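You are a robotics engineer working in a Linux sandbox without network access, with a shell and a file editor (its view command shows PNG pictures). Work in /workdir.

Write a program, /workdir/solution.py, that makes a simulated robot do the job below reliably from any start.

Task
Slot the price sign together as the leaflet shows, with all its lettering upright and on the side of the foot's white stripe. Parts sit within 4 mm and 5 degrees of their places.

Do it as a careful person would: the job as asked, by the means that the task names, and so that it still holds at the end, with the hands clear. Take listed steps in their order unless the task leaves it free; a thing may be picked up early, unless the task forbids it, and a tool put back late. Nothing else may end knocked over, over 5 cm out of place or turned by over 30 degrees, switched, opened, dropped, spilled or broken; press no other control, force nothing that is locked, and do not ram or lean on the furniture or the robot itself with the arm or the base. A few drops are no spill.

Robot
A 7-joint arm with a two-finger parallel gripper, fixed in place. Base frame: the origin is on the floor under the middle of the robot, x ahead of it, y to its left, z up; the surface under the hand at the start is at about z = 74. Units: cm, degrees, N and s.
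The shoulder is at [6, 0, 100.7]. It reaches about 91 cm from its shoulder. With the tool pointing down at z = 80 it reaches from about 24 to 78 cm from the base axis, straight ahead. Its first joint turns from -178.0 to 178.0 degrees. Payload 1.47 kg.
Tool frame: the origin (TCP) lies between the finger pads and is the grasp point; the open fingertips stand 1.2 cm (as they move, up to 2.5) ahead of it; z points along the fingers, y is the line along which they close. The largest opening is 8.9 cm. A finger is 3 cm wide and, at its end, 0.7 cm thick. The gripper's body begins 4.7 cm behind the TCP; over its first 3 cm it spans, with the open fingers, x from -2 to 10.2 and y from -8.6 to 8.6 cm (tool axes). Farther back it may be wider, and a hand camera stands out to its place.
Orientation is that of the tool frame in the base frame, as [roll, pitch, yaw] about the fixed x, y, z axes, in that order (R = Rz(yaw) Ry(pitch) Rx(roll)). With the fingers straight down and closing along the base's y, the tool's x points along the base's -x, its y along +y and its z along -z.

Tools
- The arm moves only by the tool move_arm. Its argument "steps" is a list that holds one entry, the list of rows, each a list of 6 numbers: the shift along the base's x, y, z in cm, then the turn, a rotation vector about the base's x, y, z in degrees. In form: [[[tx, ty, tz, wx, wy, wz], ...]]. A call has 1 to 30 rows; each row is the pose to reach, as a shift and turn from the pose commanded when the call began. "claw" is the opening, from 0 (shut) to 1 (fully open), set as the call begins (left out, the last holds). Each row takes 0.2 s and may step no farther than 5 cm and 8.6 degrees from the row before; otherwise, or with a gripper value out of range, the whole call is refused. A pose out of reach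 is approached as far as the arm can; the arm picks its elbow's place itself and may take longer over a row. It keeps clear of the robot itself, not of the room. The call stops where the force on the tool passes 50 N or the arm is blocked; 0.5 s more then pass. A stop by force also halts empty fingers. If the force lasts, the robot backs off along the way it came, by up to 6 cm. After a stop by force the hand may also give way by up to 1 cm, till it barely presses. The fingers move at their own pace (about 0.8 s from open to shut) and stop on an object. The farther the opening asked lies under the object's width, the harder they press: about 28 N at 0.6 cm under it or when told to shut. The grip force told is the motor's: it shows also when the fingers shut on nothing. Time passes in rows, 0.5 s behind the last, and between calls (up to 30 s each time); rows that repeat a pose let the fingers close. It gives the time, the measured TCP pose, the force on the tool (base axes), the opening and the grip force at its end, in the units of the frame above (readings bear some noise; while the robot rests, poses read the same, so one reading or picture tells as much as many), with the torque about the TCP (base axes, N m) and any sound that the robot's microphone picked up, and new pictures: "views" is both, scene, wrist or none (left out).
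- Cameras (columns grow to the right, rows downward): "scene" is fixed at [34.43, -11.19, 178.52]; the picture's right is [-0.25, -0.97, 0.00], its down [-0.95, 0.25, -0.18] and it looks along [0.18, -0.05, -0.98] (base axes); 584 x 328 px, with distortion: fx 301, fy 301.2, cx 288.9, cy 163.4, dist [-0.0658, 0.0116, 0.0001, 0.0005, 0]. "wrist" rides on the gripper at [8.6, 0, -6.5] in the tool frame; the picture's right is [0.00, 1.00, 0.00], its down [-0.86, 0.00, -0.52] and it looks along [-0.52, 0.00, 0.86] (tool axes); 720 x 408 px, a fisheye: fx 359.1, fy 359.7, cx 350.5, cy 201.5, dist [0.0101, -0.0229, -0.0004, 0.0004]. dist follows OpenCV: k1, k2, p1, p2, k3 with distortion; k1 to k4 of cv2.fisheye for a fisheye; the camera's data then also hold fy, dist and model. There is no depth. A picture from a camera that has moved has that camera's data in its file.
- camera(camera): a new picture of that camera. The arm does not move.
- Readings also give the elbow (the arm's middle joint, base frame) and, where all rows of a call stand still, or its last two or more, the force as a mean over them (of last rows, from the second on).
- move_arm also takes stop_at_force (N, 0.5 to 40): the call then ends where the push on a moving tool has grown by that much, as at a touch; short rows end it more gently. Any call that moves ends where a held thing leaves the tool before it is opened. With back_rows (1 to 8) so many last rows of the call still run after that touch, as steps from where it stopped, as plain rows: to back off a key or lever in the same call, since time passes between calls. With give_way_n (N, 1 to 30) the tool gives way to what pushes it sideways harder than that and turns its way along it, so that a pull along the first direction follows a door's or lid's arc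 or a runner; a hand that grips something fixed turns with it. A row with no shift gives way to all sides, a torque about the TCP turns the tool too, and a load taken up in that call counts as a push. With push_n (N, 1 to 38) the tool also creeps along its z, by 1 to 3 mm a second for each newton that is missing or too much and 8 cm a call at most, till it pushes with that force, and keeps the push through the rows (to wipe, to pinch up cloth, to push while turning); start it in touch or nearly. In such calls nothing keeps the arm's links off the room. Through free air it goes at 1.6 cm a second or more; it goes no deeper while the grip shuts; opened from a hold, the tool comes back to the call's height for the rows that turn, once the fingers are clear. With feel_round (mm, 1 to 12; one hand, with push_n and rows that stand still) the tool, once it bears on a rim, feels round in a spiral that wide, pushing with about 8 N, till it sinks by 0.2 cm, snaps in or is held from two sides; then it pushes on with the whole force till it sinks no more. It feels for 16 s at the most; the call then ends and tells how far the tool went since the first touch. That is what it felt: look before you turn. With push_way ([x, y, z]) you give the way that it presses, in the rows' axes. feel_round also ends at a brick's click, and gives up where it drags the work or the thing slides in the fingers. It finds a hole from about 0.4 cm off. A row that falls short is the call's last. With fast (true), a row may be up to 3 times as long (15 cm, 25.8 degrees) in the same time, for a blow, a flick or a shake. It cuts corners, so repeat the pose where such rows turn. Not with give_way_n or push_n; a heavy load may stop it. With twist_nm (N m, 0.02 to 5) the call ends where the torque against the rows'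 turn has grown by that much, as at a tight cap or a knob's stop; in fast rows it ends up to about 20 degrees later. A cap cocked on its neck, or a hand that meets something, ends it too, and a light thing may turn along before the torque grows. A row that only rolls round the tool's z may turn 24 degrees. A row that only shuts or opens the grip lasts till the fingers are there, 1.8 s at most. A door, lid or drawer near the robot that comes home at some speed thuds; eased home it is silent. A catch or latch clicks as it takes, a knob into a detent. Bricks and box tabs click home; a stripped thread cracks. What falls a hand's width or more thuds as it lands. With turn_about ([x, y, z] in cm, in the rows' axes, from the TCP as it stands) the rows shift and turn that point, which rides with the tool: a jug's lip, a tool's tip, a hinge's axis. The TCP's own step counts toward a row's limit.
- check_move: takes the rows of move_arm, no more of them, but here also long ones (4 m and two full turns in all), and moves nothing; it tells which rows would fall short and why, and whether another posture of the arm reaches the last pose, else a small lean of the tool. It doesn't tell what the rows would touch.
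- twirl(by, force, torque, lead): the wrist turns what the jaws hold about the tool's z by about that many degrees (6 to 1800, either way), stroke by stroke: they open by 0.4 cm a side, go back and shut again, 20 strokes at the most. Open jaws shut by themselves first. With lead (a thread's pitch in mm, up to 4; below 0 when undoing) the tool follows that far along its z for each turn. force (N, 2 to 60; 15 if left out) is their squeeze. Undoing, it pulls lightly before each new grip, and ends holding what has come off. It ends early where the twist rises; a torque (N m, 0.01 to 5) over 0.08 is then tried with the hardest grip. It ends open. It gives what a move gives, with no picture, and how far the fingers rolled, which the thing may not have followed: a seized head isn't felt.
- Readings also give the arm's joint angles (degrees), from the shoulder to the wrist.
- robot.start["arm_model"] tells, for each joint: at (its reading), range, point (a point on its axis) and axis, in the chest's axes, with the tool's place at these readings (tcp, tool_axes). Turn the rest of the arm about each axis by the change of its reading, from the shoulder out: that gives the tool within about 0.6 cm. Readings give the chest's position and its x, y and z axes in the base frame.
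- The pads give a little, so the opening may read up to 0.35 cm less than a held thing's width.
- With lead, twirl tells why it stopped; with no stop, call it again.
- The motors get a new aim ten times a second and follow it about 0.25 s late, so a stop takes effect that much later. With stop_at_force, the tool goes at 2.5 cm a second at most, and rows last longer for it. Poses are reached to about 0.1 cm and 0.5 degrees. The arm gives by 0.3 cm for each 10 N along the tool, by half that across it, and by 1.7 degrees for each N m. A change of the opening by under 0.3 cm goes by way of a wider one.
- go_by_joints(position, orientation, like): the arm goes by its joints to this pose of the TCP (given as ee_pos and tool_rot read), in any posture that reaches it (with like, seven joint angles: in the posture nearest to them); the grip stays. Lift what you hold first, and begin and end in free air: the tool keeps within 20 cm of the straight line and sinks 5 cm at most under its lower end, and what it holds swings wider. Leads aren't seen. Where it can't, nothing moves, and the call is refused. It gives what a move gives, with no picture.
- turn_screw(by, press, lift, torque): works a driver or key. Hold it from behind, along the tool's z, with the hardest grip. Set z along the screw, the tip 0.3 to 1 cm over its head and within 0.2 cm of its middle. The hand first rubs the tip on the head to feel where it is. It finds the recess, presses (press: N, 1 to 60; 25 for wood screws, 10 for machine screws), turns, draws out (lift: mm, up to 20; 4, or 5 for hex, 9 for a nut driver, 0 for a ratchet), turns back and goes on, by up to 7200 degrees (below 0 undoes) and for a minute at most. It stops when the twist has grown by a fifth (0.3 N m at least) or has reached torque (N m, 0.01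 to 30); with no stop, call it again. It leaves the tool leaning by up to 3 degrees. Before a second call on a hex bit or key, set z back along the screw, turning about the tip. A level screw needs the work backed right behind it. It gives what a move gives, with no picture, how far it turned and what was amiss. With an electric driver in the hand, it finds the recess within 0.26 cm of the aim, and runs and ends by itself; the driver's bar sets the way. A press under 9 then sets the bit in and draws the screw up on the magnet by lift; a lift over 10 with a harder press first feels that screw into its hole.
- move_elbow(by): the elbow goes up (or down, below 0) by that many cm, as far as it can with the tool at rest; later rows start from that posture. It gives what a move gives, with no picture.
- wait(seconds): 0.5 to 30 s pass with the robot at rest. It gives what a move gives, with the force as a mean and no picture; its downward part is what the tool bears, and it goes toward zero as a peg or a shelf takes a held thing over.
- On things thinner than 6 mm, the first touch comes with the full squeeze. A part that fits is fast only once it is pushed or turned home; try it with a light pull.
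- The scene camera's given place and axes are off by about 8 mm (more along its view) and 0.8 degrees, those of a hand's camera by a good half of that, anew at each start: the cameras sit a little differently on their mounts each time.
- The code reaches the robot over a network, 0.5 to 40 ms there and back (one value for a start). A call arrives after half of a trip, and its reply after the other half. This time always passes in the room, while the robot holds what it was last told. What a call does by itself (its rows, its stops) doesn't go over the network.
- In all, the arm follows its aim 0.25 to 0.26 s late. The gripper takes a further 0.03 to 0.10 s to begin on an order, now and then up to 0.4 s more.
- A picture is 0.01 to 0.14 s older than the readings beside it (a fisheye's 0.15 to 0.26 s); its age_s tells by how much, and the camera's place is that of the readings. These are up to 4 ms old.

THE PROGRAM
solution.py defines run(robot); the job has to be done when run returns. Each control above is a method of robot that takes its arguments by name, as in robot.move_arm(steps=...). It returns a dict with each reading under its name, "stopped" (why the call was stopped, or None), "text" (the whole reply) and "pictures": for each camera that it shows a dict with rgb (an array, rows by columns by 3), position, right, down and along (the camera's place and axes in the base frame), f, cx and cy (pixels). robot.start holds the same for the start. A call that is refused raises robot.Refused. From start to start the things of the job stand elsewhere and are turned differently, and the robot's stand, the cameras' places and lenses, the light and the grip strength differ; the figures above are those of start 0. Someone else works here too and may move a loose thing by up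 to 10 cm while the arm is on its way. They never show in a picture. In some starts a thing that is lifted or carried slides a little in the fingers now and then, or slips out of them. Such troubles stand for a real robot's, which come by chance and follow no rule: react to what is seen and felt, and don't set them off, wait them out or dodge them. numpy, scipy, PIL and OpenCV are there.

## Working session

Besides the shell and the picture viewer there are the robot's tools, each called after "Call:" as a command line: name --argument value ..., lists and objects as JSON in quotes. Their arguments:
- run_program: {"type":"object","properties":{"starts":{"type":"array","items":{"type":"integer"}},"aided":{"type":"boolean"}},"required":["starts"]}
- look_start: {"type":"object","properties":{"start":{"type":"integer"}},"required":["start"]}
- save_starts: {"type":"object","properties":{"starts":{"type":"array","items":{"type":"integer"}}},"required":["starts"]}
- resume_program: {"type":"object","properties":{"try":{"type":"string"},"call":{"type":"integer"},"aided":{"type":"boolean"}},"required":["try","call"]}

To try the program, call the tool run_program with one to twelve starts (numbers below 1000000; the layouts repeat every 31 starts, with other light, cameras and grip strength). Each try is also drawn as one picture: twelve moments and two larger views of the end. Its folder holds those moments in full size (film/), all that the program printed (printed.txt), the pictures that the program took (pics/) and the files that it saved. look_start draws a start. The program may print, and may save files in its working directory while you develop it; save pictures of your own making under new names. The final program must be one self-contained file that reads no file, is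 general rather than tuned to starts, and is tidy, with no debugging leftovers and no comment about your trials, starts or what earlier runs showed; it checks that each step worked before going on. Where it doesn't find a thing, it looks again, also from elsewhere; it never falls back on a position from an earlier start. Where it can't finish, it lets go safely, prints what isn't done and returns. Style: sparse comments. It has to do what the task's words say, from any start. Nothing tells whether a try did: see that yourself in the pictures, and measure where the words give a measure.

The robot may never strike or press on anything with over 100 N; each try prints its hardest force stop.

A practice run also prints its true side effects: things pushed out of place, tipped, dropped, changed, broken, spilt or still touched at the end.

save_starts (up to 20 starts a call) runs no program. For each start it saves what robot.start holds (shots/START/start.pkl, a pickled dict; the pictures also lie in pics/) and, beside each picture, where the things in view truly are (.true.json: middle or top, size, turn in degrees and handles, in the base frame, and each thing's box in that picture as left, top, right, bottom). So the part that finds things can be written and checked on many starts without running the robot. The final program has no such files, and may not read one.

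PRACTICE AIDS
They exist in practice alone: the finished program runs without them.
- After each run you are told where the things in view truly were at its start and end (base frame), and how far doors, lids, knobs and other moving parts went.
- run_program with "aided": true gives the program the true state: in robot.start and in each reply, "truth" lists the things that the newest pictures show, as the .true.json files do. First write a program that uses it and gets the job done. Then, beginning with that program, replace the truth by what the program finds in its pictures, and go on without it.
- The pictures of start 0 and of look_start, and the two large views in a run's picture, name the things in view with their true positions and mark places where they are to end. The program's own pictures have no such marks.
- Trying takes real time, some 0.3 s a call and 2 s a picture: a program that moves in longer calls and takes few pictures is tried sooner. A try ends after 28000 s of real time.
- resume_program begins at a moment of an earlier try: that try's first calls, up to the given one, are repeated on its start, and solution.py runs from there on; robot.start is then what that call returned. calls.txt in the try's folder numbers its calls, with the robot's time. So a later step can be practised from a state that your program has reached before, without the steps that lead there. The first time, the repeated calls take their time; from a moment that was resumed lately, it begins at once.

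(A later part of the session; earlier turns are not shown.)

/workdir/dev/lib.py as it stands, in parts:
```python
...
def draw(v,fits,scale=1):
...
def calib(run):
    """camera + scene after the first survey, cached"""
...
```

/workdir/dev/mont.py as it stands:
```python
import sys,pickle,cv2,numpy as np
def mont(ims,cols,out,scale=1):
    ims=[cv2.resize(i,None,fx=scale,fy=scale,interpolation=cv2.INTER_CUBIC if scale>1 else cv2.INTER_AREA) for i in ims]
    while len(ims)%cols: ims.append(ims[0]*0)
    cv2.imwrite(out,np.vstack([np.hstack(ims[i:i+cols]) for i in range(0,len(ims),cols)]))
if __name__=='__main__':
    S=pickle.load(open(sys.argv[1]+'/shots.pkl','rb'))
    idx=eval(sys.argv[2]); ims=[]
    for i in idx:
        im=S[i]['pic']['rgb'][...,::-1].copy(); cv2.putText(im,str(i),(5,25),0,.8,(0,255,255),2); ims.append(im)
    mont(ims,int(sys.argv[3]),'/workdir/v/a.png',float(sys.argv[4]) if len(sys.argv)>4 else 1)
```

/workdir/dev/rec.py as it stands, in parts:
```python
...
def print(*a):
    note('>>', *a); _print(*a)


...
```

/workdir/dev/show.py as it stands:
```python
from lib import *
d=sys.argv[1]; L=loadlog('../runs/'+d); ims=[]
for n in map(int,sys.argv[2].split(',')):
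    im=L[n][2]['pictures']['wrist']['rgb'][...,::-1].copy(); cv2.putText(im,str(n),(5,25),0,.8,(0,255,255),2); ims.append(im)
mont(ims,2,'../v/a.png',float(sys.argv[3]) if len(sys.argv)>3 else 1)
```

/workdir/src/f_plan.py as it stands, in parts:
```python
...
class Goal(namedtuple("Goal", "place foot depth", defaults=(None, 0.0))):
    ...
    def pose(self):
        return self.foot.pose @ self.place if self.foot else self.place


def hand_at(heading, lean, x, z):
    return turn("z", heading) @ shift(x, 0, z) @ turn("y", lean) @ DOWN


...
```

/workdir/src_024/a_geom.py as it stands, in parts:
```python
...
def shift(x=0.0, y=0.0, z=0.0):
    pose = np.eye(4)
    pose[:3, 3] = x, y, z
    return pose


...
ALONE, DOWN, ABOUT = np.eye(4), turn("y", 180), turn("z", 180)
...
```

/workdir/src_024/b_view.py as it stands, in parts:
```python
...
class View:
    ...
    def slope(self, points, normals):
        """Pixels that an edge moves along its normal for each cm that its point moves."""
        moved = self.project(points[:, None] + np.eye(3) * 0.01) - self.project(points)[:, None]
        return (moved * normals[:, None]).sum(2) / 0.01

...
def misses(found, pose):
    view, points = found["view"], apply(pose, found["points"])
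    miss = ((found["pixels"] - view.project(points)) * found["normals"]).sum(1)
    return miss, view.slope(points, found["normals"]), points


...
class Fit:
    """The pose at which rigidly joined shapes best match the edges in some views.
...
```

```bash
cd /workdir; echo == 8; grep -B25 -A45 "out of reach" runs/027_start8/trace.txt | cut -c1-200; for s in 33 2 13; do echo "== $s"; grep -B12 "squarely" runs/027_start$s/trace.txt | cut -c1-200; done
```

```text
== 8
   #139 419.1 go_b [53.98, -33.9, 108.04] [-180.0, -31.0, 0.0] [-41, 3, 0, 104, 25, 51, -53] F [0.9, -0.3, 0.1] w 8.89   
   #140 421.0 move [53.99, -34.0, 107.98] [-180.0, -31.0, 0.0] [-41, 3, 0, 103, 25, 51, -54] F [-0.02, 0.28, -0.21] w 8.89 PIC  
   #141 424.0 go_b [55.03, -27.37, 99.51] [-179.9, 0.0, -90.0] [-24, 16, -5, 90, 1, 72, 59] F [-1.1, 0.3, -0.4] w 8.89   
   #142 425.1 move [55.02, -27.37, 99.52] [-179.9, 0.0, -90.0] [-24, 16, -5, 90, 1, 72, 59] F [0.14, 0.11, -0.36] w 8.89 PIC  
   #143 428.4 go_b [47.08, 1.98, 99.5] [179.8, 0.1, 69.9] [4, -12, -1, 125, 0, 66, -66] F [0.0, 0.2, 0.9] w 8.89   
   #144 429.5 move [47.1, 1.95, 99.5] [179.9, 0.1, 69.8] [4, -12, -1, 125, 0, 66, -66] F [-0.05, -0.12, 0.06] w 8.89 PIC  
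trace of upright [ 70.83 -25.37  77.68]
   #145 434.9 go_b [58.77, -37.51, 97.76] [179.9, -62.9, 45.6] [-62, 42, 12, 72, 53, 83, -113] F [-0.2, -0.1, -0.1] w 8.89   
   #146 436.0 move [58.75, -37.58, 97.58] [179.8, -62.9, 45.5] [-62, 42, 12, 72, 54, 82, -114] F [0.01, 0.34, -0.12] w 8.89 PIC  
   #147 439.4 go_b [53.69, -26.95, 97.74] [179.9, -63.0, 5.3] [-43, -1, 4, 133, 98, 39, -124] F [0.2, 0.8, 0.7] w 8.89   
   #148 440.5 move [53.79, -26.97, 97.59] [180.0, -62.9, 5.3] [-43, 0, 4, 133, 98, 39, -124] F [0.07, -0.15, -0.02] w 8.89 PIC  
   #149 443.7 go_b [70.07, -17.22, 98.5] [-180.0, 1.1, 95.0] [-15, 42, 0, 52, -1, 84, -109] F [-0.2, -0.7, 0.5] w 8.89   
   #150 444.8 move [70.06, -17.18, 98.52] [179.9, 1.0, 95.0] [-15, 42, 0, 52, -1, 84, -109] F [0.21, -0.04, 0.09] w 8.89 PIC  
any way upright [ 69.8  -24.09  77.46] [-0.91  0.27  0.3 ] 0.69 lying 0.40 14
survey [('foot', (array([65.24, -7.57, 75.39]), -69)), ('blue nam', (array([60.76, 21.71, 76.89]), 101)), ('blue pri', (array([77.08, 13.8 , 76.89]), 94)), ('red name', (array([49.92, 19.57, 76.89]), 
mount [0.02 0.03 0.68] [-0.43  0.36  0.31] 73.98940000540787
plan upright 11.24 [ 0.82  0.   -0.57] [-2.78  0.   -5.  ] [0. 0. 0.] 4.6 [-30.44  70.11  34.94  46.29 -58.52  72.62  53.25]
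   #151 467.2 go_b [69.05, -26.51, 98.82] [163.8, -16.2, -48.1] [-35, 47, 40, 55, -51, 86, 49] F [0.4, -0.4, -0.7] w 8.89   
   #152 473.9 move [73.08, -28.16, 84.61] [163.8, -16.3, -48.1] [-30, 63, 33, 47, -54, 76, 51] F [0.06, 0.29, 0.01] w 4.62 PIC  
hover [0.1  0.05 0.  ] 0.29620992555141934
   #153 475.9 move [73.52, -28.38, 82.43] [163.8, -16.1, -48.1] [-29, 66, 32, 44, -54, 75, 50] F [1.2, 1.1, 0.3] w 4.62   
   #154 478.1 move [73.47, -28.36, 78.52] [163.8, -16.2, -48.1] [-30, 70, 34, 46, -58, 72, 53] F [0.4, 0.5, 0.2] w 4.62   
   #155 479.4 move [73.53, -28.35, 78.68] [163.8, -16.2, -48.2] [-30, 70, 34, 45, -58, 72, 53] F [0.65, -0.17, 1.64] w 2.31 PIC  
   #156 480.8 move [73.48, -28.3, 78.44] [163.8, -16.2, -48.2] [-30, 70, 34, 46, -58, 72, 53] F [0.25, -0.2, 0.26] w 4.61   
   #157 482.2 move [73.59, -28.37, 82.26] [163.8, -16.3, -48.2] [-29, 67, 34, 44, -56, 75, 51] F [-0.3, -0.2, 0.5] w 4.61   
>> Trouble: the upright is out of reach
   #158 487.9 move [68.75, -26.6, 99.15] [163.8, -16.2, -48.1] [-35, 46, 40, 56, -50, 86, 49] F [-0.1, -0.7, 0.5] w 8.86   
   #159 490.0 go_b [56.0, 14.01, 107.96] [179.8, -31.0, 0.0] [15, -13, 2, 123, -13, 40, 26] F [0.4, 0.5, -0.1] w 8.86   
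   #160 491.1 move [56.01, 14.01, 107.96] [179.8, -30.9, 0.0] [15, -13, 2, 123, -13, 40, 26] F [-0.28, 0.09, 0.2] w 8.86 PIC  
   #161 494.3 go_b [53.97, -33.94, 107.97] [179.9, -31.1, 0.3] [-32, 3, -9, 104, 26, 51, -54] F [0.4, 0.2, 0.3] w 8.86   
   #162 496.2 move [53.9, -34.05, 107.94] [179.9, -31.1, 0.2] [-32, 3, -9, 104, 26, 51, -54] F [-0.03, -0.1, -0.11] w 8.86 PIC  
   #163 499.2 go_b [54.97, -27.38, 99.48] [-179.8, 0.0, -89.8] [-21, 17, -9, 91, 3, 72, 58] F [0.7, -0.7, -1.0] w 8.86   
   #164 500.3 move [54.96, -27.38, 99.48] [-179.8, 0.1, -89.8] [-21, 17, -9, 91, 3, 72, 58] F [0.14, 0.05, 0.04] w 8.86 PIC  
   #165 503.6 go_b [47.07, 1.9, 99.49] [179.7, 0.0, 70.3] [5, -12, -2, 125, 0, 66, -67] F [-0.7, -0.5, -0.5] w 8.86   
   #166 504.8 move [47.07, 1.9, 99.49] [179.7, 0.0, 70.1] [5, -12, -2, 125, 0, 66, -66] F [-0.06, -0.05, -0.22] w 8.86 PIC  
survey [('foot', (array([65.22, -7.55, 75.39]), -69)), ('blue nam', (array([60.76, 21.72, 76.89]), 100)), ('blue pri', (array([77.05, 13.83, 76.89]), 94)), ('red name', (array([49.92, 19.58, 76.89]), 
mount [0.02 0.03 0.68] [-0.43  0.36  0.31] 73.98940000540787
shove upright [ 63.36 -15.66  82.56] [ 0.34  0.25 -0.91] [ 1.71 -2.34  0.  ] False
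   #167 513.5 go_b [63.33, -15.7, 97.72] [180.0, 24.9, -143.9] [-8, 14, -15, 102, 31, 53, 104] F [-0.2, -0.2, 0.1] w 8.86   
   #168 518.9 move [63.28, -15.41, 85.43] [179.9, 24.9, -143.9] [-11, 23, -9, 109, 40, 39, 93] F [0.6, -0.3, -0.3] w 0.04   
   #169 521.1 move [63.33, -15.63, 82.59] [179.9, 24.9, -143.9] [-12, 27, -8, 109, 43, 36, 90] F [-0.3, -0.3, -0.1] w 0.04   
   #170 522.8 move [65.04, -18.01, 82.58] [179.9, 24.9, -143.9] [-14, 31, -8, 103, 42, 39, 91] F [-0.1, 0.6, 0.6] w 0.04   
   #171 523.5 move [64.82, -17.58, 82.57] [180.0, 24.9, -143.9] [-13, 30, -8, 104, 42, 39, 91] F [0.3, -1.2, 0.4] w 0.04   
   #172 524.6 move [64.82, -17.51, 85.52] [179.9, 24.9, -143.9] [-13, 27, -10, 104, 39, 42, 93] F [0.8, 0.8, -0.5] w 0.04   
   #173 526.0 move [64.74, -17.74, 98.95] [-179.9, 24.7, -144.0] [-11, 18, -14, 95, 30, 57, 105] F [0.2, 0.3, -0.4] w 8.87   
   #174 528.3 go_b [55.91, 14.02, 108.04] [179.9, -31.1, 0.3] [17, -13, 0, 124, -14, 40, 26] F [-1.2, -0.5, 0.0] w 8.87   
   #175 529.4 move [55.95, 13.99, 108.03] [-179.9, -31.1, 0.0] [17, -13, 0, 123, -14, 40, 26] F [0.07, 0.01, 0.07] w 8.87 PIC  
   #176 531.8 go_b [53.98, -34.05, 108.01] [179.9, -31.0, 0.1] [-29, 3, -12, 103, 26, 51, -54] F [0.0, 0.1, -0.4] w 8.87   
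   #177 533.0 move [53.99, -34.04, 108.0] [179.8, -31.0, 0.1] [-29, 3, -12, 103, 26, 51, -54] F [-0.01, -0.24, -0.28] w 8.87 PIC  
   #178 536.0 go_b [54.98, -27.41, 99.52] [179.9, -0.1, -90.1] [-22, 17, -7, 90, 2, 72, 59] F [-0.6, -0.1, 0.7] w 8.87   
   #179 537.1 move [55.07, -27.4, 99.51] [180.0, -0.1, -90.0] [-22, 17, -7, 90, 2, 72, 59] F [-0.06, 0.17, -0.25] w 8.87 PIC  
   #180 540.4 go_b [46.97, 1.95, 99.44] [179.9, 0.0, 70.0] [4, -12, -1, 125, 0, 66, -66] F [-0.1, -0.1, -0.7] w 8.87   
   #181 541.5 move [46.99, 1.93, 99.45] [179.9, 0.0, 69.9] [4, -12, -1, 125, 0, 66, -66] F [-0.01, 0.02, 0.15] w 8.87 PIC  
trace of upright [ 71.3  -26.57  77.46]
   #182 546.6 go_b [59.05, -38.7, 97.78] [179.8, -62.9, 44.7] [-63, 44, 14, 69, 52, 82, -112] F [-1.1, 0.6, 0.5] w 8.87   
   #183 547.8 move [59.06, -38.67, 97.41] [179.9, -62.9, 44.7] [-63, 44, 14, 69, 52, 82, -112] F [0.02, -0.04, -0.48] w 8.87 PIC  
   #184 551.5 go_b [54.18, -27.91, 97.82] [179.8, -63.3, 4.7] [-43, 0, 3, 131, 98, 39, -124] F [-0.7, 0.3, 0.4] w 8.87   
   #185 552.7 move [54.18, -28.0, 97.37] [179.9, -63.3, 4.7] [-43, 1, 3, 131, 98, 39, -125] F [0.23, -0.32, 0.08] w 8.87 PIC  
   #186 556.0 go_b [72.22, -15.89, 99.34] [157.8, -6.4, 31.9] [-1, 27, -11, 83, -9, 50, -36] F [0.2, 0.1, 0.1] w 8.87   
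   #187 557.1 move [72.19, -15.91, 99.33] [157.8, -6.5, 31.9] [-1, 27, -11, 84, -9, 49, -36] F [-0.09, 0.01, 0.16] w 8.87 PIC  
any way upright [ 70.16 -25.03  76.98] [ 0.97 -0.08 -0.24] 0.66 lying 0.65 16
survey [('foot', (array([65.21, -7.56, 75.39]), -69)), ('blue nam', (array([60.78, 21.7 , 76.89]), 101)), ('blue pri', (array([77.07, 13.83, 76.89]), 94)), ('red name', (array([49.94, 19.56, 76.89]), 
mount [0.02 0.03 0.68] [-0.43  0.36  0.31] 73.98940000540787
plan upright 3.85 [-0.97  0.    0.26] [ 1.76  0.   -0.7 ] [0. 0. 0.] 4.6 [-20.4   52.04  -2.87  70.03   6.88  54.64  29.63]
   #188 584.2 go_b [68.5, -24.46, 97.69] [-175.3, -0.9, -55.8] [-20, 40, -4, 58, 6, 77, 31] F [0.5, 0.3, 0.2] w 8.87   
   #189 590.2 move [69.65, -24.8, 85.46] [-175.3, -0.9, -55.7] [-19, 46, -4, 68, 7, 62, 29] F [-0.28, 0.45, 0.12] w 4.58 PIC  
hover [0.04 0.06 0.  ] 0.8551492633420901
   #190 592.3 move [69.9, -24.83, 82.86] [-175.2, -1.0, -56.2] [-19, 49, -4, 68, 7, 59, 30] F [-0.6, -0.6, -0.2] w 4.58   
   #191 594.4 move [69.95, -24.77, 78.81] [-175.2, -0.9, -56.2] [-19, 52, -4, 69, 8, 54, 29] F [-0.9, -0.1, 0.0] w 4.58   
   #192 595.7 move [69.95, -24.78, 78.84] [-175.3, -1.0, -56.2] [-19, 52, -4, 69, 8, 54, 29] F [-0.04, -0.26, 0.11] w 2.2 PIC  
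held upright [0.07 0.02 0.06] 88 1.00 1.00
== 33
   #367 1000.5 move [63.54, -13.25, 98.03] [179.7, 6.9, 55.9] [-16, 25, 8, 80, -10, 77, -62] F [-0.09, -0.12, -0.2] w 8.88 PIC  
plan header 8.5 [-0.57  0.82 -0.  ] [ 0.7  -2.56  0.  ] [0. 0. 0.] 5.300000000000007 [-28.66  39.69   1.31 142.37  -4.76 -59.07  61.84]
   #368 1027.8 go_b [54.99, -22.91, 101.07] [-126.2, -22.3, -96.7] [-20, -5, -10, 147, -19, -19, 76] F [-0.8, 0.0, -0.6] w 8.88   
   #369 1034.6 move [54.89, -22.97, 86.45] [-126.2, -22.4, -96.7] [-20, 22, -8, 148, -9, -47, 68] F [0.27, 0.3, -0.21] w 5.28 PIC  
hover [-0.03  0.02  0.  ] 0.06743765238078893
   #370 1036.7 move [54.89, -22.95, 82.36] [-126.2, -22.3, -96.7] [-21, 31, -7, 145, -8, -53, 68] F [0.9, -0.3, -0.1] w 5.28   
   #371 1038.4 move [54.72, -22.99, 80.58] [-126.3, -22.4, -96.7] [-21, 34, -7, 144, -7, -56, 67] F [-1.5, -0.5, 1.1] w 5.28  stopped in row 1: the force on the tool changed by as much a 
   #372 1039.3 move [54.75, -22.94, 80.44] [-126.2, -22.4, -96.7] [-21, 35, -7, 144, -7, -56, 67] F [-0.1, 0.1, -0.7] w 5.28  stopped in row 1: the force on the tool changed by as much a 
   #373 1040.7 move [54.87, -23.0, 78.36] [-126.2, -22.3, -96.7] [-21, 39, -6, 142, -7, -59, 67] F [-0.5, -0.2, 0.6] w 5.28   
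   #374 1042.0 move [54.94, -23.14, 79.02] [-125.5, -22.4, -97.0] [-21, 39, -6, 142, -7, -59, 67] F [-2.23, 0.19, 6.71] w 4.09 PIC  
   #375 1044.5 move [54.77, -23.25, 79.6] [-125.2, -22.7, -97.4] [-21, 37, -6, 143, -7, -59, 67] F [-0.31, -0.06, 0.44] w 5.27   
   #376 1045.2 move [55.03, -22.77, 82.5] [-126.0, -22.5, -96.6] [-21, 30, -6, 145, -7, -54, 67] F [-0.7, 0.7, 0.1] w 5.27   
>> Trouble: the fingers did not get the header squarely
== 2
foot [ 67.59 -18.09  75.46] 88.8
inspect upright [-0.01 -0.01  0.02 -0.53 -0.39  0.31] 241 0.91 1.00
inspect upright [ 0.04 -0.01  0.   -0.48  0.07 -1.07] 183 0.87 1.00
plan upright 1.62 [ 0.   -0.71  0.71] [-0.    1.89 -0.7 ] [0. 0. 0.] 4.8000000000000025 [ -58.44   44.81   14.19   96.82   75.07   21.55 -113.86]
   #66 217.9 go_b [55.67, -46.42, 97.86] [-179.8, -44.8, -5.4] [-52, 22, 3, 98, 53, 35, -81] F [0.0, 0.4, 0.2] w 8.84   
   #67 224.0 move [55.61, -46.63, 84.82] [179.9, -45.2, -5.2] [-55, 34, 10, 100, 68, 25, -102] F [-0.17, 0.13, 0.12] w 4.84 PIC  
hover [-0.04 -0.01 -0.  ] 0.004237545765922706
   #68 226.1 move [55.64, -46.41, 80.92] [-180.0, -45.0, -5.2] [-56, 39, 11, 99, 71, 23, -107] F [-0.2, 0.1, -0.6] w 4.84   
   #69 228.2 move [55.6, -46.66, 76.86] [-180.0, -45.0, -5.2] [-58, 45, 13, 96, 75, 21, -113] F [0.6, -0.3, -0.2] w 4.84   
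   #70 229.5 move [55.6, -46.65, 76.87] [-180.0, -45.0, -5.2] [-58, 45, 13, 96, 75, 21, -113] F [0.01, 0.1, -0.37] w 0.0 PIC  
   #71 231.1 move [55.6, -46.65, 76.87] [-180.0, -45.0, -5.2] [-58, 45, 13, 96, 75, 21, -113] F [-0.09, 0.11, -0.08] w 4.77   
   #72 231.9 move [55.6, -46.72, 80.99] [179.9, -45.0, -5.2] [-56, 39, 11, 98, 71, 23, -107] F [-0.9, -0.4, -1.1] w 4.77   
>> Trouble: the fingers did not get the upright squarely
== 13
   #180 514.8 move [45.05, -27.47, 80.53] [-180.0, 0.0, -29.9] [-34, 15, -1, 126, 0, 37, -5] F [0.6, 0.5, -0.7] w 8.64   
plan blue price slat 7.61 [ 0.    0.57 -0.82] [-0.   -2.26  0.7 ] [ 0. 30. -0.] 8.8 [ -57.6    77.07   38.23   43.74  -13.31  116.74 -148.82]
   #181 524.0 move [45.13, -27.4, 97.58] [-180.0, 0.0, -29.9] [-33, 1, -1, 114, 0, 64, -5] F [0.4, 0.2, -0.8] w 8.64   
   #182 526.1 go_b [46.93, -23.67, 100.58] [-151.6, -0.1, 44.8] [-48, 25, 21, 77, 0, 105, -72] F [-0.6, 0.4, -0.1] w 8.64   
   #183 528.2 go_b [43.09, -25.92, 97.91] [179.6, -55.0, 120.4] [-67, 51, 44, 58, -2, 127, -141] F [-0.2, 0.3, -0.3] w 8.64   
   #184 534.7 move [46.55, -28.38, 84.52] [179.8, -55.1, 120.1] [-58, 69, 38, 44, -9, 122, -146] F [-0.23, -0.15, 0.0] w 8.64 PIC  
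hover [-0.2   0.12 -0.  ] 0.14616244218395155
   #185 536.7 move [46.39, -28.29, 80.68] [179.8, -55.1, 120.1] [-58, 72, 37, 46, -10, 118, -147] F [-0.4, -0.4, -0.6] w 8.64   
   #186 538.8 move [46.36, -28.27, 76.64] [179.8, -55.1, 120.1] [-57, 75, 36, 45, -11, 115, -149] F [0.7, -0.1, -0.6] w 8.64   
   #187 540.1 move [46.46, -28.29, 76.78] [-179.8, -54.9, 119.9] [-57, 75, 36, 45, -12, 116, -149] F [-0.01, -0.23, 1.56] w 6.8 PIC  
   #188 541.3 move [46.45, -28.25, 76.62] [-179.8, -54.9, 119.9] [-57, 75, 36, 45, -12, 115, -149] F [-0.08, -0.15, 0.76] w 8.87   
   #189 542.0 move [46.37, -28.17, 80.66] [-179.8, -54.9, 119.9] [-58, 71, 37, 47, -10, 118, -147] F [0.5, 0.9, -0.1] w 8.87   
>> Trouble: the fingers did not get the blue price slat squarely
```

```bash
cd /workdir; awk '/TEST DROP upright/{f=1} f{print; if(++n>150) exit}' runs/027_start5/trace.txt | grep -v "^   #" | cut -c1-200;  grep -n "^foot\|^sign\|^mount" runs/027_start5/trace.txt | head -30 | cut -c1-150; cd dev; python show.py 027_start2 178,181,185 1; cp ../v/a.png ../v/b.png; python show.py 027_start33 262,266 1
```

```text
>> TEST DROP upright way
>> Trouble: the arm was stopped: the held thing left the tool; the commanded pose is now the measured one
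trace of upright [49.2  20.   78.94]
survey [('foot', (array([ 54.03, -12.03,  75.34]), -90)), ('blue nam', (array([60.86, 13.94, 76.84]), 91)), ('blue pri', (array([72.29,  3.36, 76.84]), -86)), ('red name', (array([49.83, 13.71, 76.84]
mount [ 0.28  0.27 -0.82] [-0.11  0.26  0.17] 73.936871938183
trace of upright [79.6   5.2  74.44]
trace of upright [49.2  18.8  78.94]
survey [('foot', (array([ 54.03, -12.03,  75.34]), -90)), ('blue nam', (array([60.86, 13.94, 76.84]), 91)), ('blue pri', (array([72.29,  3.36, 76.84]), -86)), ('red name', (array([49.83, 13.71, 76.84]
mount [ 0.28  0.27 -0.82] [-0.11  0.26  0.17] 73.936871938183
trace of upright [55.2  20.   78.94]
trace of upright [77.6   4.   74.44]
survey [('foot', (array([ 54.03, -12.03,  75.34]), -90)), ('blue nam', (array([60.86, 13.94, 76.84]), 91)), ('blue pri', (array([72.29,  3.36, 76.84]), -86)), ('red name', (array([49.83, 13.71, 76.84]
mount [ 0.28  0.27 -0.82] [-0.11  0.26  0.17] 73.936871938183
trace of upright [71.2  11.2  87.94]
trace of upright [78.4   4.   78.94]
trace of upright [50.   19.2  80.94]
survey [('foot', (array([ 54.03, -12.03,  75.34]), -90)), ('blue nam', (array([60.86, 13.94, 76.84]), 91)), ('blue pri', (array([72.29,  3.36, 76.84]), -86)), ('red name', (array([49.83, 13.71, 76.84]
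mount [ 0.28  0.27 -0.82] [-0.11  0.26  0.17] 73.936871938183
plan upright 4.06 [ 0.   -0.71  0.71] [-0.    1.89 -0.7 ] [-0. 18. -0.] 5.000000000000002 [ -51.7    38.56   14.59  106.91   69.19   32.81 -123.32]
hover [ 0.02 -0.02  0.  ] 0.1111735833360036
held upright [0.05 0.02 0.1 ] 96 0.96 1.00
held upright [0.05 0.01 0.35] 96 1.00 1.00
SLID [0.05 0.   0.35]
sign [ 0.08 -0.05  0.    0.    0.   -0.01] 311 0.76 0.95
lower [-0.07  0.08  2.54] [-0.7 -0.4  0.3] True
  push [-2.46  0.8   5.77]
lower [-0.14  0.08  2.51] [-1.  -0.4  1.2] True
  push [-1.77  0.54  5.79]
lower [-0.2   0.07  2.51] [-0.3  0.   0.9] True
  push [-0.44  0.42  4.42]
held upright [-0.03  0.04  0.05] 96 1.00 1.00
held upright [-0.    0.02 -0.01] 97 1.00 1.00
16:mount [ 0.28  0.27 -0.82] [-0.11  0.26  0.17] 73.936871938183
33:sign [ 0.08  0.02  0.    0.   -0.    0.12] 165 0.98 0.94
46:foot [ 54.   -12.08  75.34] -90.4
80:mount [ 0.28  0.27 -0.82] [-0.11  0.26  0.17] 73.936871938183
108:mount [ 0.28  0.27 -0.82] [-0.11  0.26  0.17] 73.936871938183
137:mount [ 0.28  0.27 -0.82] [-0.11  0.26  0.17] 73.936871938183
171:mount [ 0.28  0.27 -0.82] [-0.11  0.26  0.17] 73.936871938183
186:sign [ 0.08 -0.05  0.    0.    0.   -0.01] 311 0.76 0.95
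209:sign [ 0.12 -0.01  0.    0.    0.    0.15] 314 0.80 0.94
232:sign [-0.03  0.    0.    0.    0.   -0.05] 316 0.78 0.95
255:sign [ 0.01  0.    0.    0.   -0.    0.08] 314 0.79 0.94
278:sign [ 0.01 -0.01  0.    0.    0.   -0.12] 313 0.75 0.95
306:sign [ 0.01 -0.02  0.    0.   -0.    0.15] 317 0.79 0.96
373:mount [ 0.28  0.27 -0.82] [-0.11  0.26  0.17] 73.936871938183
405:sign [ 0.04 -0.12  0.   -0.    0.   -0.05] 88 1.00 1.00
436:foot [ 53.92 -12.04  75.34] -90.6
453:sign [-0.06 -0.02  0.   -0.    0.    0.73] 330 0.79 1.00
469:foot [ 53.94 -12.03  75.34] -90.6
476:foot [ 53.93 -12.04  75.34] -90.7
494:sign [ 0.    0.02  0.   -0.    0.   -0.09] 594 0.81 1.00
507:foot [ 53.93 -12.02  75.34] -90.5
545:mount [ 0.28  0.27 -0.82] [-0.11  0.26  0.17] 73.936871938183
617:sign [-0.    0.02  0.   -0.   -0.   -0.03] 814 0.92 0.86
630:foot [ 53.9  -12.03  75.34] -90.5
650:sign [ 0.05 -0.01  0.   -0.    0.   -0.16] 816 0.91 0.83
663:foot [ 53.86 -12.09  75.34] -90.3
681:sign [ 0.09  0.04  0.   -0.   -0.   -0.34] 942 0.90 0.78
694:foot [ 53.89 -12.05  75.34] -90.8
714:sign [ 0.05  0.02  0.   -0.   -0.    0.13] 966 0.92 0.68
727:foot [ 53.82 -12.08  75.34] -90.3
```

View /workdir/v/b.png

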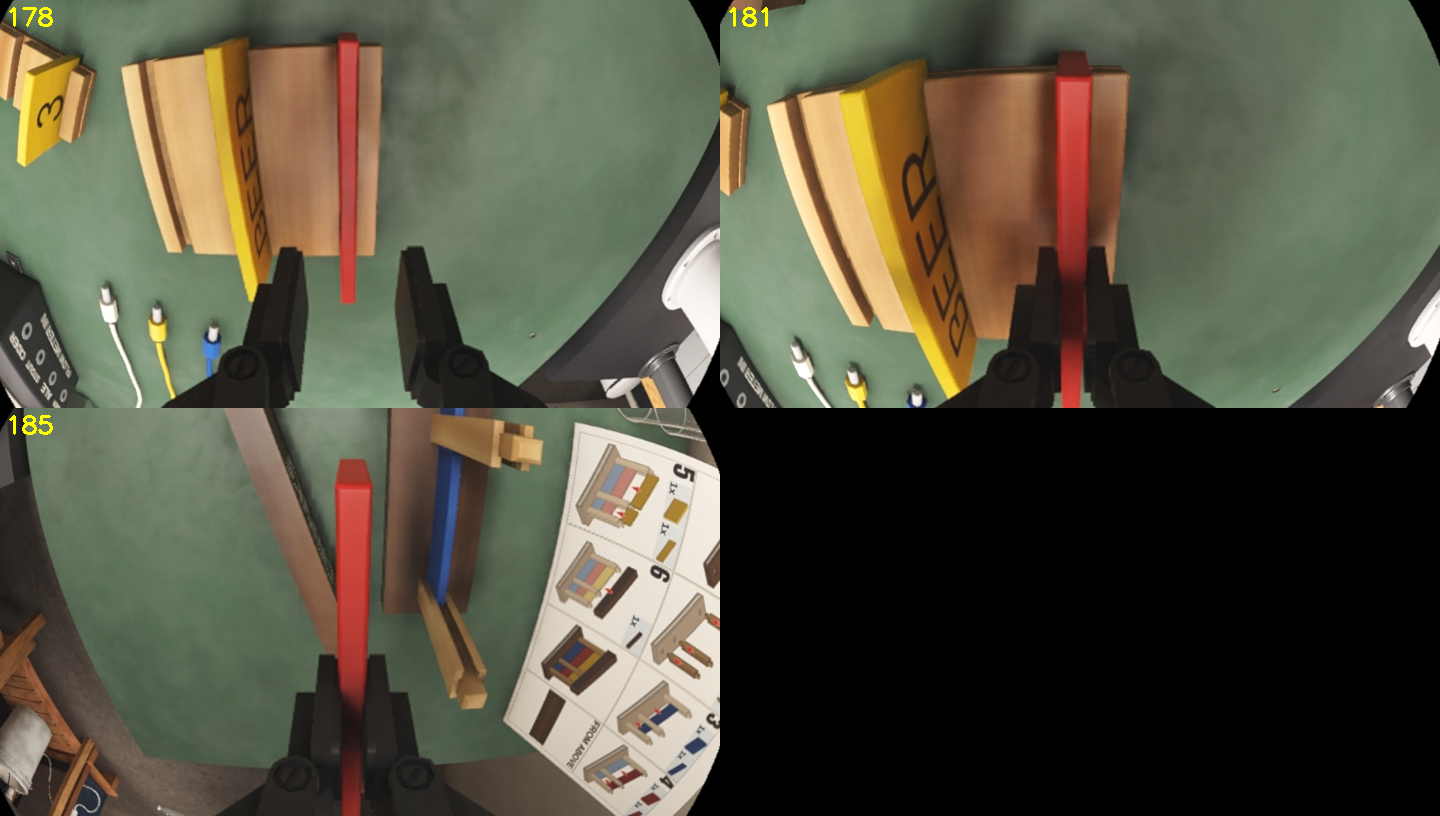

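View /workdir/v/a.png

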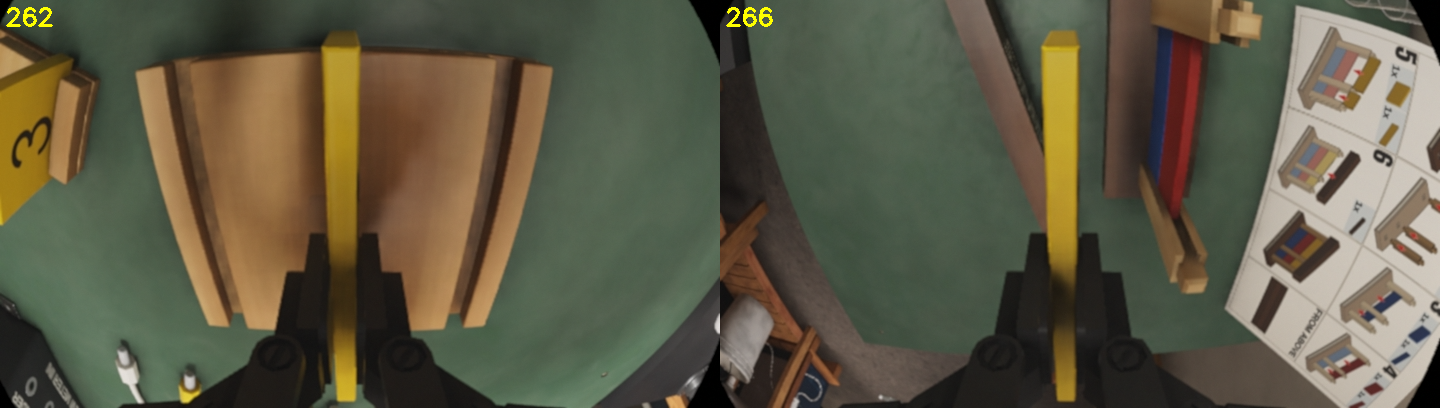

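```bash
cd /workdir; cat src/b_view.py; cat dev/lib.py
```

```text
class Camera:
    """What is learnt about the wrist camera and the table: mount error, colour cast, height."""

    def __init__(self):
        self.offset, self.mount = None, np.eye(4)
        self.table = TABLE
        self.cast = None
        self.back = np.full(len(AREA_Y), 78.0)


class View:
    def __init__(self, camera, picture, tool, opening):
        self.camera, self.tool, self.opening = camera, tool, opening
        self.rgb = picture["rgb"].astype(np.float32)
        if camera.offset is None:
            camera.offset = apply(inv(tool), picture["position"])
        self.nominal = shift(*apply(tool, camera.offset))
        axes = np.array([picture["right"], picture["down"], picture["along"]]).T
        self.nominal[:3, :3] = Rotation.from_matrix(axes).as_matrix()
        self.focal = np.array([picture["f"], picture["fy"]])
        self.middle = np.array([picture["cx"], picture["cy"]])
        self.distortion = np.r_[picture["dist"][3::-1], 1.0]
        self.maps = {}

    @property
    def pose(self):
        return self.nominal @ self.camera.mount

    def project(self, points):
        local = apply(inv(self.pose), points)
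        radius = np.hypot(local[..., 0], local[..., 1]) + 1e-9
        angle = np.arctan2(radius, local[..., 2])
        bent = angle * np.polyval(self.distortion, np.minimum(angle, 1.3) ** 2)
        return local[..., :2] * (bent / radius)[..., None] * self.focal + self.middle

    def slope(self, points, normals):
        """Pixels that an edge moves along its normal for each cm that its point moves."""
        moved = self.project(points[:, None] + np.eye(3) * 0.01) - self.project(points)[:, None]
        return (moved * normals[:, None]).sum(2) / 0.01

    def sees(self, points, boxes=()):
        pixels = self.project(points)
        size = np.array(self.rgb.shape[1::-1])
        seen = ((pixels > 3) & (pixels < size - 4)).all(1)
        seen &= norm((pixels - self.middle) / self.focal, axis=1) < 0.97
        for pose, half in finger_boxes(self.tool, self.opening) + list(boxes):
            starts = apply(inv(pose), points)
            rays = apply(inv(pose), self.pose[:3, 3]) - starts
            enter, leave = passage(starts, rays, half)
            seen &= (np.minimum(leave, 1) - np.maximum(enter, 0)) * norm(rays, axis=1) < 0.05
        return seen

    def tones(self):
        """Log red/green, log blue/green and log green."""
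        if "tones" not in self.maps:
            red, green, blue = cv2.split(np.log(cv2.GaussianBlur(self.rgb, (0, 0), 0.8) + 5))
            self.maps["tones"] = cv2.merge([red - green, blue - green, green])
        return self.maps["tones"]

    def likeness(self, colour):
        if colour not in self.maps:
            red, blue, _ = cv2.split(self.tones() - self.camera.cast)
            margin = {
                "wood": np.minimum.reduce([(red - 0.6 * blue - 0.15) * 5, (red - 0.13) * 6, (0.85 - red) * 3,
                                           (blue + 0.6) * 3]),
                "red": (red + 0.7 * np.minimum(blue, 0) - 0.62) * 2.5,
                "yellow": (-blue - np.maximum(red, 0.22) - 0.02) * 4,
                "blue": (blue - 0.6 * np.maximum(red, 0) - 0.21) * 3,
                "table": np.minimum(0.13 - red, 0.2 - abs(blue)) * 8,
            }[colour]
            self.maps[colour] = np.clip(0.5 + margin, 0, 1).astype(np.float32)
        return self.maps[colour]

    def sample(self, image, pixels):
        flat = pixels.reshape(-1, 2).astype(np.float32)
        padded = np.resize(flat, (len(flat) // 256 + 1, 256, 2))
        values = cv2.remap(image, padded, None, cv2.INTER_LINEAR, borderMode=cv2.BORDER_REPLICATE)
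        return values.reshape(-1, *image.shape[2:])[:len(flat)].reshape(pixels.shape[:-1] + image.shape[2:])

    def colour_at(self, colour, points):
        return self.sample(self.likeness(colour), self.project(points))

    def find_edges(self, shape, pose, radius, boxes, outline):
        """Where the shape's edge samples lie in the picture: by its colour's outline, or by any contrast."""
        edges = shape.edges @ pose[:3, :3].T
        points = edges[:, 0] + pose[:3, 3]
        sight = self.pose[:3, 3] - points
        facing = (edges[:, 2:] * sight[:, None]).sum(2) / norm(sight, axis=1)[:, None]
        keep = (facing.max(1) > 0.06) & ((facing.min(1) < 0) | (not outline))
        keep[keep] = self.sees(points[keep], list(boxes) + [(pose, box - 0.03) for box in shape.boxes])
        edges, points = edges[keep], points[keep]
        pixels = self.project(points)
        along = self.project(points + edges[:, 1] * 0.05) - pixels
        along /= norm(along, axis=1)[:, None] + 1e-9
        normals = along[:, ::-1] * [1, -1]
        outward = self.project(points + (edges[:, 2] + edges[:, 3]) * 0.05) - pixels
        normals *= np.where((normals * outward).sum(1) < 0, -1, 1)[:, None]

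        steps = np.arange(-radius - 1.5, radius + 1.51, 0.5)
        line = pixels[:, None] + normals[:, None] * steps[:, None]
        image = self.likeness(shape.colour) if outline else self.rgb
        profile = sum(self.sample(image, line + along[:, None] * k) for k in (-1.5, 0, 1.5)) / 3
        if outline:
            strength = (profile[:, :-4] - profile[:, 4:]) / 0.15
        else:
            strength = norm(profile[:, :-4] - profile[:, 4:], axis=2) / (4 + 0.04 * profile.mean((1, 2)))[:, None]
        steps, rows = steps[2:-2], np.arange(len(points))
        peak = (strength[:, 1:-1] >= strength[:, :-2]) & (strength[:, 1:-1] > strength[:, 2:])
        merit = peak * np.sqrt(np.maximum(strength[:, 1:-1], 0)) * np.exp(-0.5 * (steps[1:-1] / radius) ** 2)
        best = merit.argmax(1) + 1
        left, top, right = (strength[rows, best + k] for k in (-1, 0, 1))
        offset = steps[best] + np.clip(0.25 * (left - right) / (left - 2 * top + right - 1e-6), -0.5, 0.5)
        weight = np.clip(top / 3, 0, 1) * (top > 1) * peak[rows, best - 1]
        on_table = points[:, 2] < self.camera.table + 0.3
        return dict(view=self, points=shape.edges[keep, 0], pixels=pixels + normals * offset[:, None],
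                    normals=normals, weight=weight, trust=np.where(on_table, 0.25, 1.0))


def misses(found, pose):
    view, points = found["view"], apply(pose, found["points"])
    miss = ((found["pixels"] - view.project(points)) * found["normals"]).sum(1)
    return miss, view.slope(points, found["normals"]), points


def motion_rows(slope, points, frame):
    """Change of each miss for a shift (cm) and turn (degrees) about and along the frame's axes."""
    arm = np.cross(points - frame[:3, 3], slope)
    return np.hstack([slope @ frame[:3, :3], np.radians(arm @ frame[:3, :3])])


def nudge(change):
    return shift(*change[:3]) @ spin(change[3:])


class Fit:
    """The pose at which rigidly joined shapes best match the edges in some views.

    pieces are (shape, pose in the whole); freedom is the spread allowed for each shift and turn
    in the axes of `axes`; reach is how far (cm) an edge may lie from where it is expected.
    """

    def __init__(self, pieces, pose, views, freedom, reach, boxes=(), axes=None):
        self.pieces, self.views = pieces, views
        frame = placed(np.eye(4) if axes is None else axes, pose[:3, 3])
        freedom = np.array(freedom, float)
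        prior = np.diag(1 / np.maximum(freedom, 1e-5) ** 2)
        change, self.pose = np.zeros(6), pose
        for stage in (reach, reach * 0.6, reach * 0.3, 0, 0):
            self.found = []
            for view, (shape, place) in itertools.product(views, pieces):
                others = [(self.pose @ p, box - 0.03) for s, p in pieces if p is not place for box in s.boxes]
                scale = view.focal[0] / norm((self.pose @ place)[:3, 3] - view.pose[:3, 3])
                radius = np.clip(round(stage * scale), 3, 40) if stage else max(2, round(0.18 * scale))
                found = view.find_edges(shape, self.pose @ place, radius, others + list(boxes), stage > 0)
                found.update(points=apply(place, found["points"]), spread=radius / 3, leeway=max(1, 0.13 * scale))
                self.found.append(found)
            for _ in range(3):
                matrix, vector = prior.copy(), -prior @ change
                for found in self.found:
                    miss, slope, points = misses(found, self.pose)
                    rows = motion_rows(slope, points, placed(frame, self.pose[:3, 3]))
                    weight = found["weight"] * found["trust"] / (1 + (miss / found["spread"]) ** 2)
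                    matrix += rows.T @ (rows * weight[:, None])
                    vector += rows.T @ (miss * weight)
                change += np.linalg.solve(matrix, vector)
                self.pose = frame @ nudge(change) @ inv(frame) @ pose
        self.change, self.strayed = change, norm(change[:3]) > 3 * reach + 0.3
        self.judge(boxes)

    def judge(self, boxes):
        """match: the least share, over the part's axes, of expected edges that were met. tint: colour agreement."""
        met, expected, tints = np.zeros(3), np.zeros(3), []
        for found in self.found:
            miss, slope, _ = misses(found, self.pose)
            share = (slope @ self.pose[:3, :3]) ** 2
            share *= (found["trust"] / (share.sum(1) + 1e-9))[:, None]
            expected += share.sum(0)
            met += share[(abs(miss) < found["leeway"]) & (found["weight"] > 0)].sum(0)
        self.seen = expected.sum()
        self.match = min([met.sum() / (self.seen + 1e-9)] + list((met + 1) / (expected + 1)))
        for view, (shape, place) in itertools.product(self.views, self.pieces[:1]):
            pose = self.pose @ place
            inside = apply(pose, shape.half * grid(*[np.linspace(-0.85, 0.85, 7 if h > 2 else 2) * min(1, h / 2)
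                                                     for h in shape.half]))
            tints.extend(view.colour_at(shape.colour, inside[view.sees(inside, boxes)]))
        self.tint = float(np.mean(tints)) if tints else 0.0

    @property
    def good(self):
        least_tint = 0.25 if self.pieces[0][0].colour == "wood" and self.match > 0.75 else 0.55
        return self.seen > 25 and self.match > 0.5 and self.tint > least_tint and not self.strayed

    @property
    def merit(self):
        return self.match * min(self.tint, 0.8) * min(self.seen, 300) ** 0.5


def calibrate(camera, sightings):
    """Adjust the camera's mount, the table's height and the poses of parts lying on it, all together."""
    count = 7 + 3 * len(sightings)
    prior = np.diag(1 / np.r_[0.6, 0.6, 1.0, 0.6, 0.6, 0.6, 1.0, np.full(count - 7, 50.0)] ** 2)
    for _ in range(4):
        so_far = np.r_[camera.mount[:3, 3], turn_between(np.eye(4), camera.mount), camera.table - TABLE]
        matrix, vector = prior.copy(), -prior @ np.r_[so_far, np.zeros(count - 7)]
        for i, (part, edges) in enumerate(sightings):
            for found in edges:
                miss, slope, points = misses(found, part.pose)
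                rows = np.zeros((len(miss), count))
                rows[:, :6] = -motion_rows(slope, points, found["view"].pose)
                own = motion_rows(slope, points, shift(*part.pose[:3, 3]))
                rows[:, 6], rows[:, 7 + 3 * i:10 + 3 * i] = own[:, 2], own[:, [0, 1, 5]]
                weight = found["weight"] * found["trust"] / (1 + (miss / max(0.5, np.median(abs(miss)))) ** 2)
                matrix += rows.T @ (rows * weight[:, None])
                vector += rows.T @ (miss * weight)
        change = np.linalg.solve(matrix, vector)
        camera.mount = camera.mount @ nudge(change[:6])
        camera.table += change[6]
        for (part, _), (x, y, yaw) in zip(sightings, change[7:].reshape(-1, 3)):
            part.pose = placed(turn("z", yaw) @ part.pose, part.pose[:3, 3] + [x, y, change[6]])
import glob,pickle,sys,os
exec(''.join(open(f).read() for f in sorted(glob.glob('/workdir/src/[a-y]*.py'))))
np.set_printoptions(precision=2,suppress=True,linewidth=170)
def oldviews(d,cam):
    out=[]
    for s in pickle.load(open(d+'/shots.pkl','rb')):
        T=shift(*s['p']); T[:3,:3]=s['R']; out.append(View(cam,s['pic'],T,s['w']))
    return out
def yawof(T): return np.degrees(np.arctan2(T[1,0],T[0,0]))
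def draw(v,fits,scale=1):
    im=cv2.resize(np.clip(v.rgb,0,255).astype('u1')[...,::-1],None,fx=scale,fy=scale,interpolation=cv2.INTER_CUBIC).copy()
    for fit in fits:
        for f in fit.found:
            if f['view'] is not v: continue
            m,_,P=misses(f,fit.pose)
            for u,mm,w in zip(v.project(P),m,f['weight']):
                cv2.circle(im,tuple(int(k) for k in np.round((u+.5)*scale-.5)),0 if scale<2 else 1,(0,255,0) if abs(mm)<1 and w>0 else (255,0,255),-1)
    return im
from mont import mont
def loadlog(d):
    log=pickle.load(open(d+'/log.pkl','rb'))
    for _,_,r in log:
        if isinstance(r,dict):
            for p in (r.get('pictures') or {}).values():
                if isinstance(p['rgb'],bytes): p['rgb']=cv2.imdecode(np.frombuffer(p['rgb'],'u1'),1)
    return log
def toolof(r):
    T=shift(*r['ee_pos']); T[:3,:3]=Rotation.from_euler('xyz',r['tool_rot'],degrees=True).as_matrix(); return T
def logviews(d,cam,start=False):
    out=[]
    for n,(name,kw,r) in enumerate(loadlog(d)):
        if isinstance(r,dict) and 'wrist' in (r.get('pictures') or {}) and 'ee_pos' in r and (start or n):
            v=View(cam,r['pictures']['wrist'],toolof(r),r['gripper_width']); v.n=n; out.append(v)
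    return out
def note(*a): print(*a)
def calib(run):
    """camera + scene after the first survey, cached"""
    f=f'../runs/{run}/calib.pkl'
    cam=Camera(); V=logviews('../runs/'+run,cam); sc=Scene(cam)
    if os.path.exists(f):
        d=pickle.load(open(f,'rb')); cam.__dict__.update(d[0])
        for p,(pose,k) in zip(sc.parts,d[1]): p.pose,p.facing_known=pose,k
        sc.free=d[2]
    else:
        v=V[:4]; sc.get_bearings(v); lost=sc.update(v,list(sc.parts)); sc.calibrate(V[:6],(0.6,0.3)); sc.update(v,lost); sc.chart_table(v); sc.read_facings(v)
        pickle.dump((cam.__dict__,[(p.pose,p.facing_known) for p in sc.parts],sc.free),open(f,'wb'))
    return cam,sc,{v.n:v for v in V}
def seat(sc,n,foot=None):
    """mark the first n steps as done"""
    if foot is not None: sc.foot.pose=shift(*foot[:3])@turn('z',foot[3])
    slats=[shift(BAYS[s.kind],0,1.4+(2*(i//2)+1)*2.3) for i,s in enumerate(sc.slats)]
    for p,pl in list(zip(sc.uprights+sc.slats,[shift(x,0,8.4) for x in MORTISES]+slats))[:n]: p.place=pl; p.checked=True
    sc.put(sc.foot,sc.foot.pose)
def lastfoot(run,line):
    import re
    L=open(f'../runs/{run}/trace.txt').read().split('\n')[:line]
    m=re.match(r'foot \[(.*?)\] (.*)',[l for l in L if l.startswith('foot [')][-1]); return [*map(float,m[1].split()),float(m[2])]
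```

```bash
cd /workdir/dev; cat > h1.py <<'E'
from lib import *
ims=[]
for run,ns,name in (('027_start33',(262,266),'yellow name slat'),('027_start2',(181,185),'red name slat')):
    cam,sc,V=calib(run); part=[p for p in sc.parts if p.name==name][0]
    hold=inv(hand_at(0,0,0,3.1))
    for n in ns:
        v=V[n]
        for sl in ((0,0,0),(0,0,.5),(0,0,1),(1,0,0),(3,0,0),(4.5,0,0)):
            f=Fit([(part.shape,ALONE)],v.tool@shift(*sl)@hold,[v],(0.3,0.15,0.3,0.3,0.2,0.3),0,[],v.tool)
            met,ex=np.zeros(3),np.zeros(3)
            fd=f.found[0]; miss,slope,_=misses(fd,f.pose); sh=(slope@f.pose[:3,:3])**2; sh/=sh.sum(1)[:,None]; ok=(abs(miss)<fd['leeway'])&(fd['weight']>0)
            print(run,n,sl,f.change,round(f.seen),round(f.match,2),round(f.tint,2),sh[ok].sum(0),sh.sum(0))
            if sl==(0,0,0): ims.append(draw(v,[f],2)[:500,500:950])
mont(ims,4,'../v/a.png',1)
E
OMP_NUM_THREADS=1 python h1.py
```

```text
027_start33 262 (0, 0, 0) [ 0.21 -0.01  0.1   0.1  -0.14  0.02] 179 1.0 0.97 [ 16.98 158.4    3.62] [ 16.98 158.4    3.62]
027_start33 262 (0, 0, 0.5) [ 0.21 -0.02 -0.14  0.    0.1   0.05] 175 0.31 0.97 [ 15.77 157.79   0.44] [ 16.64 157.79   3.57]
027_start33 262 (0, 0, 1) [ 0.21 -0.02 -0.61 -0.01  0.1   0.05] 175 0.31 0.97 [ 15.78 157.79   0.44] [ 16.65 157.79   3.57]
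027_start33 262 (1, 0, 0) [ 0.   -0.02  0.45 -0.01 -0.12  0.04] 130 0.17 0.98 [  0.   116.66   0.34] [  4.97 121.64   3.39]
027_start33 262 (3, 0, 0) [ 0.   -0.02  0.5  -0.01 -0.06  0.1 ] 107 0.31 0.98 [ 0.   95.74  0.26] [  1.22 102.71   3.07]
027_start33 262 (4.5, 0, 0) [-0.68 -0.02  0.46 -0.01 -0.08  0.13] 99 0.93 0.82 [ 1.33 87.76  2.91] [ 1.33 94.74  2.93]
027_start33 266 (0, 0, 0) [ 0.2  -0.    0.13  0.1  -0.11 -0.03] 162 1.0 0.8 [ 16.86 141.53   3.61] [ 16.86 141.53   3.61]
027_start33 266 (0, 0, 0.5) [ 0.19 -0.01 -0.04 -0.06  0.19  0.02] 178 0.32 0.81 [ 15.41 158.15   0.44] [ 16.29 158.15   3.56]
027_start33 266 (0, 0, 1) [ 0.19 -0.01 -0.52 -0.06  0.2   0.03] 178 0.32 0.8 [ 15.38 158.18   0.44] [ 16.27 158.18   3.56]
027_start33 266 (1, 0, 0) [ 0.   -0.02  0.55 -0.01 -0.03  0.01] 130 0.17 0.81 [  0.   116.67   0.33] [  4.99 121.65   3.37]
027_start33 266 (3, 0, 0) [ 0.   -0.02  0.56 -0.01  0.    0.12] 107 0.31 0.87 [ 0.   95.74  0.26] [  1.23 102.72   3.05]
027_start33 266 (4.5, 0, 0) [ 0.24 -0.02  0.56 -0.01  0.02  0.15] 89 0.92 0.94 [ 1.5 77.8  2.7] [ 1.5  84.78  2.72]
027_start2 181 (0, 0, 0) [ 0.03  0.03  0.23 -0.2  -0.04  0.01] 177 0.32 1.0 [ 10.59 161.88   0.53] [ 11.38 161.88   3.74]
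027_start2 181 (0, 0, 0.5) [ 0.02  0.03 -0.22 -0.24 -0.03 -0.  ] 177 0.32 1.0 [ 10.55 161.92   0.53] [ 11.35 161.92   3.73]
027_start2 181 (0, 0, 1) [ 0.02  0.03 -0.69 -0.25 -0.02 -0.  ] 177 0.32 1.0 [ 10.52 161.95   0.53] [ 11.33 161.95   3.72]
027_start2 181 (1, 0, 0) [-0.04  0.02  0.44  0.   -0.16 -0.01] 151 0.16 0.99 [  0.99 115.71   0.29] [ 11.27 136.32   3.41]
027_start2 181 (3, 0, 0) [ 0.17  0.02  0.68  0.   -0.1  -0.08] 111 0.82 0.93 [ 0.91 93.79  2.3 ] [  1.21 106.75   3.04]
027_start2 181 (4.5, 0, 0) [-0.64  0.02  0.65  0.   -0.12 -0.06] 103 0.89 0.83 [ 1.3 87.8  2.9] [ 1.3  98.77  2.93]
027_start2 185 (0, 0, 0) [ 0.05  0.03  0.27 -0.22  0.05 -0.12] 177 0.32 0.86 [ 10.56 161.91   0.53] [ 11.36 161.91   3.72]
027_start2 185 (0, 0, 0.5) [ 0.05  0.02 -0.2  -0.22  0.07 -0.11] 177 0.32 0.86 [ 10.53 161.95   0.52] [ 11.33 161.95   3.72]
027_start2 185 (0, 0, 1) [ 0.05  0.02 -0.68 -0.21  0.09 -0.11] 177 0.32 0.86 [ 10.51 161.96   0.52] [ 11.32 161.96   3.72]
027_start2 185 (1, 0, 0) [ 0.    0.02  0.37  0.   -0.01 -0.19] 148 0.08 0.86 [  0.   114.72   0.28] [ 10.9  133.68   3.42]
027_start2 185 (3, 0, 0) [ 0.    0.01  0.4   0.    0.02 -0.16] 113 0.3 0.91 [ 0.   94.77  0.23] [  1.13 108.73   3.14]
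027_start2 185 (4.5, 0, 0) [ 0.    0.01  0.36  0.   -0.03 -0.17] 96 0.31 0.79 [ 0.   79.81  0.19] [ 1.34 91.78  2.89]
```

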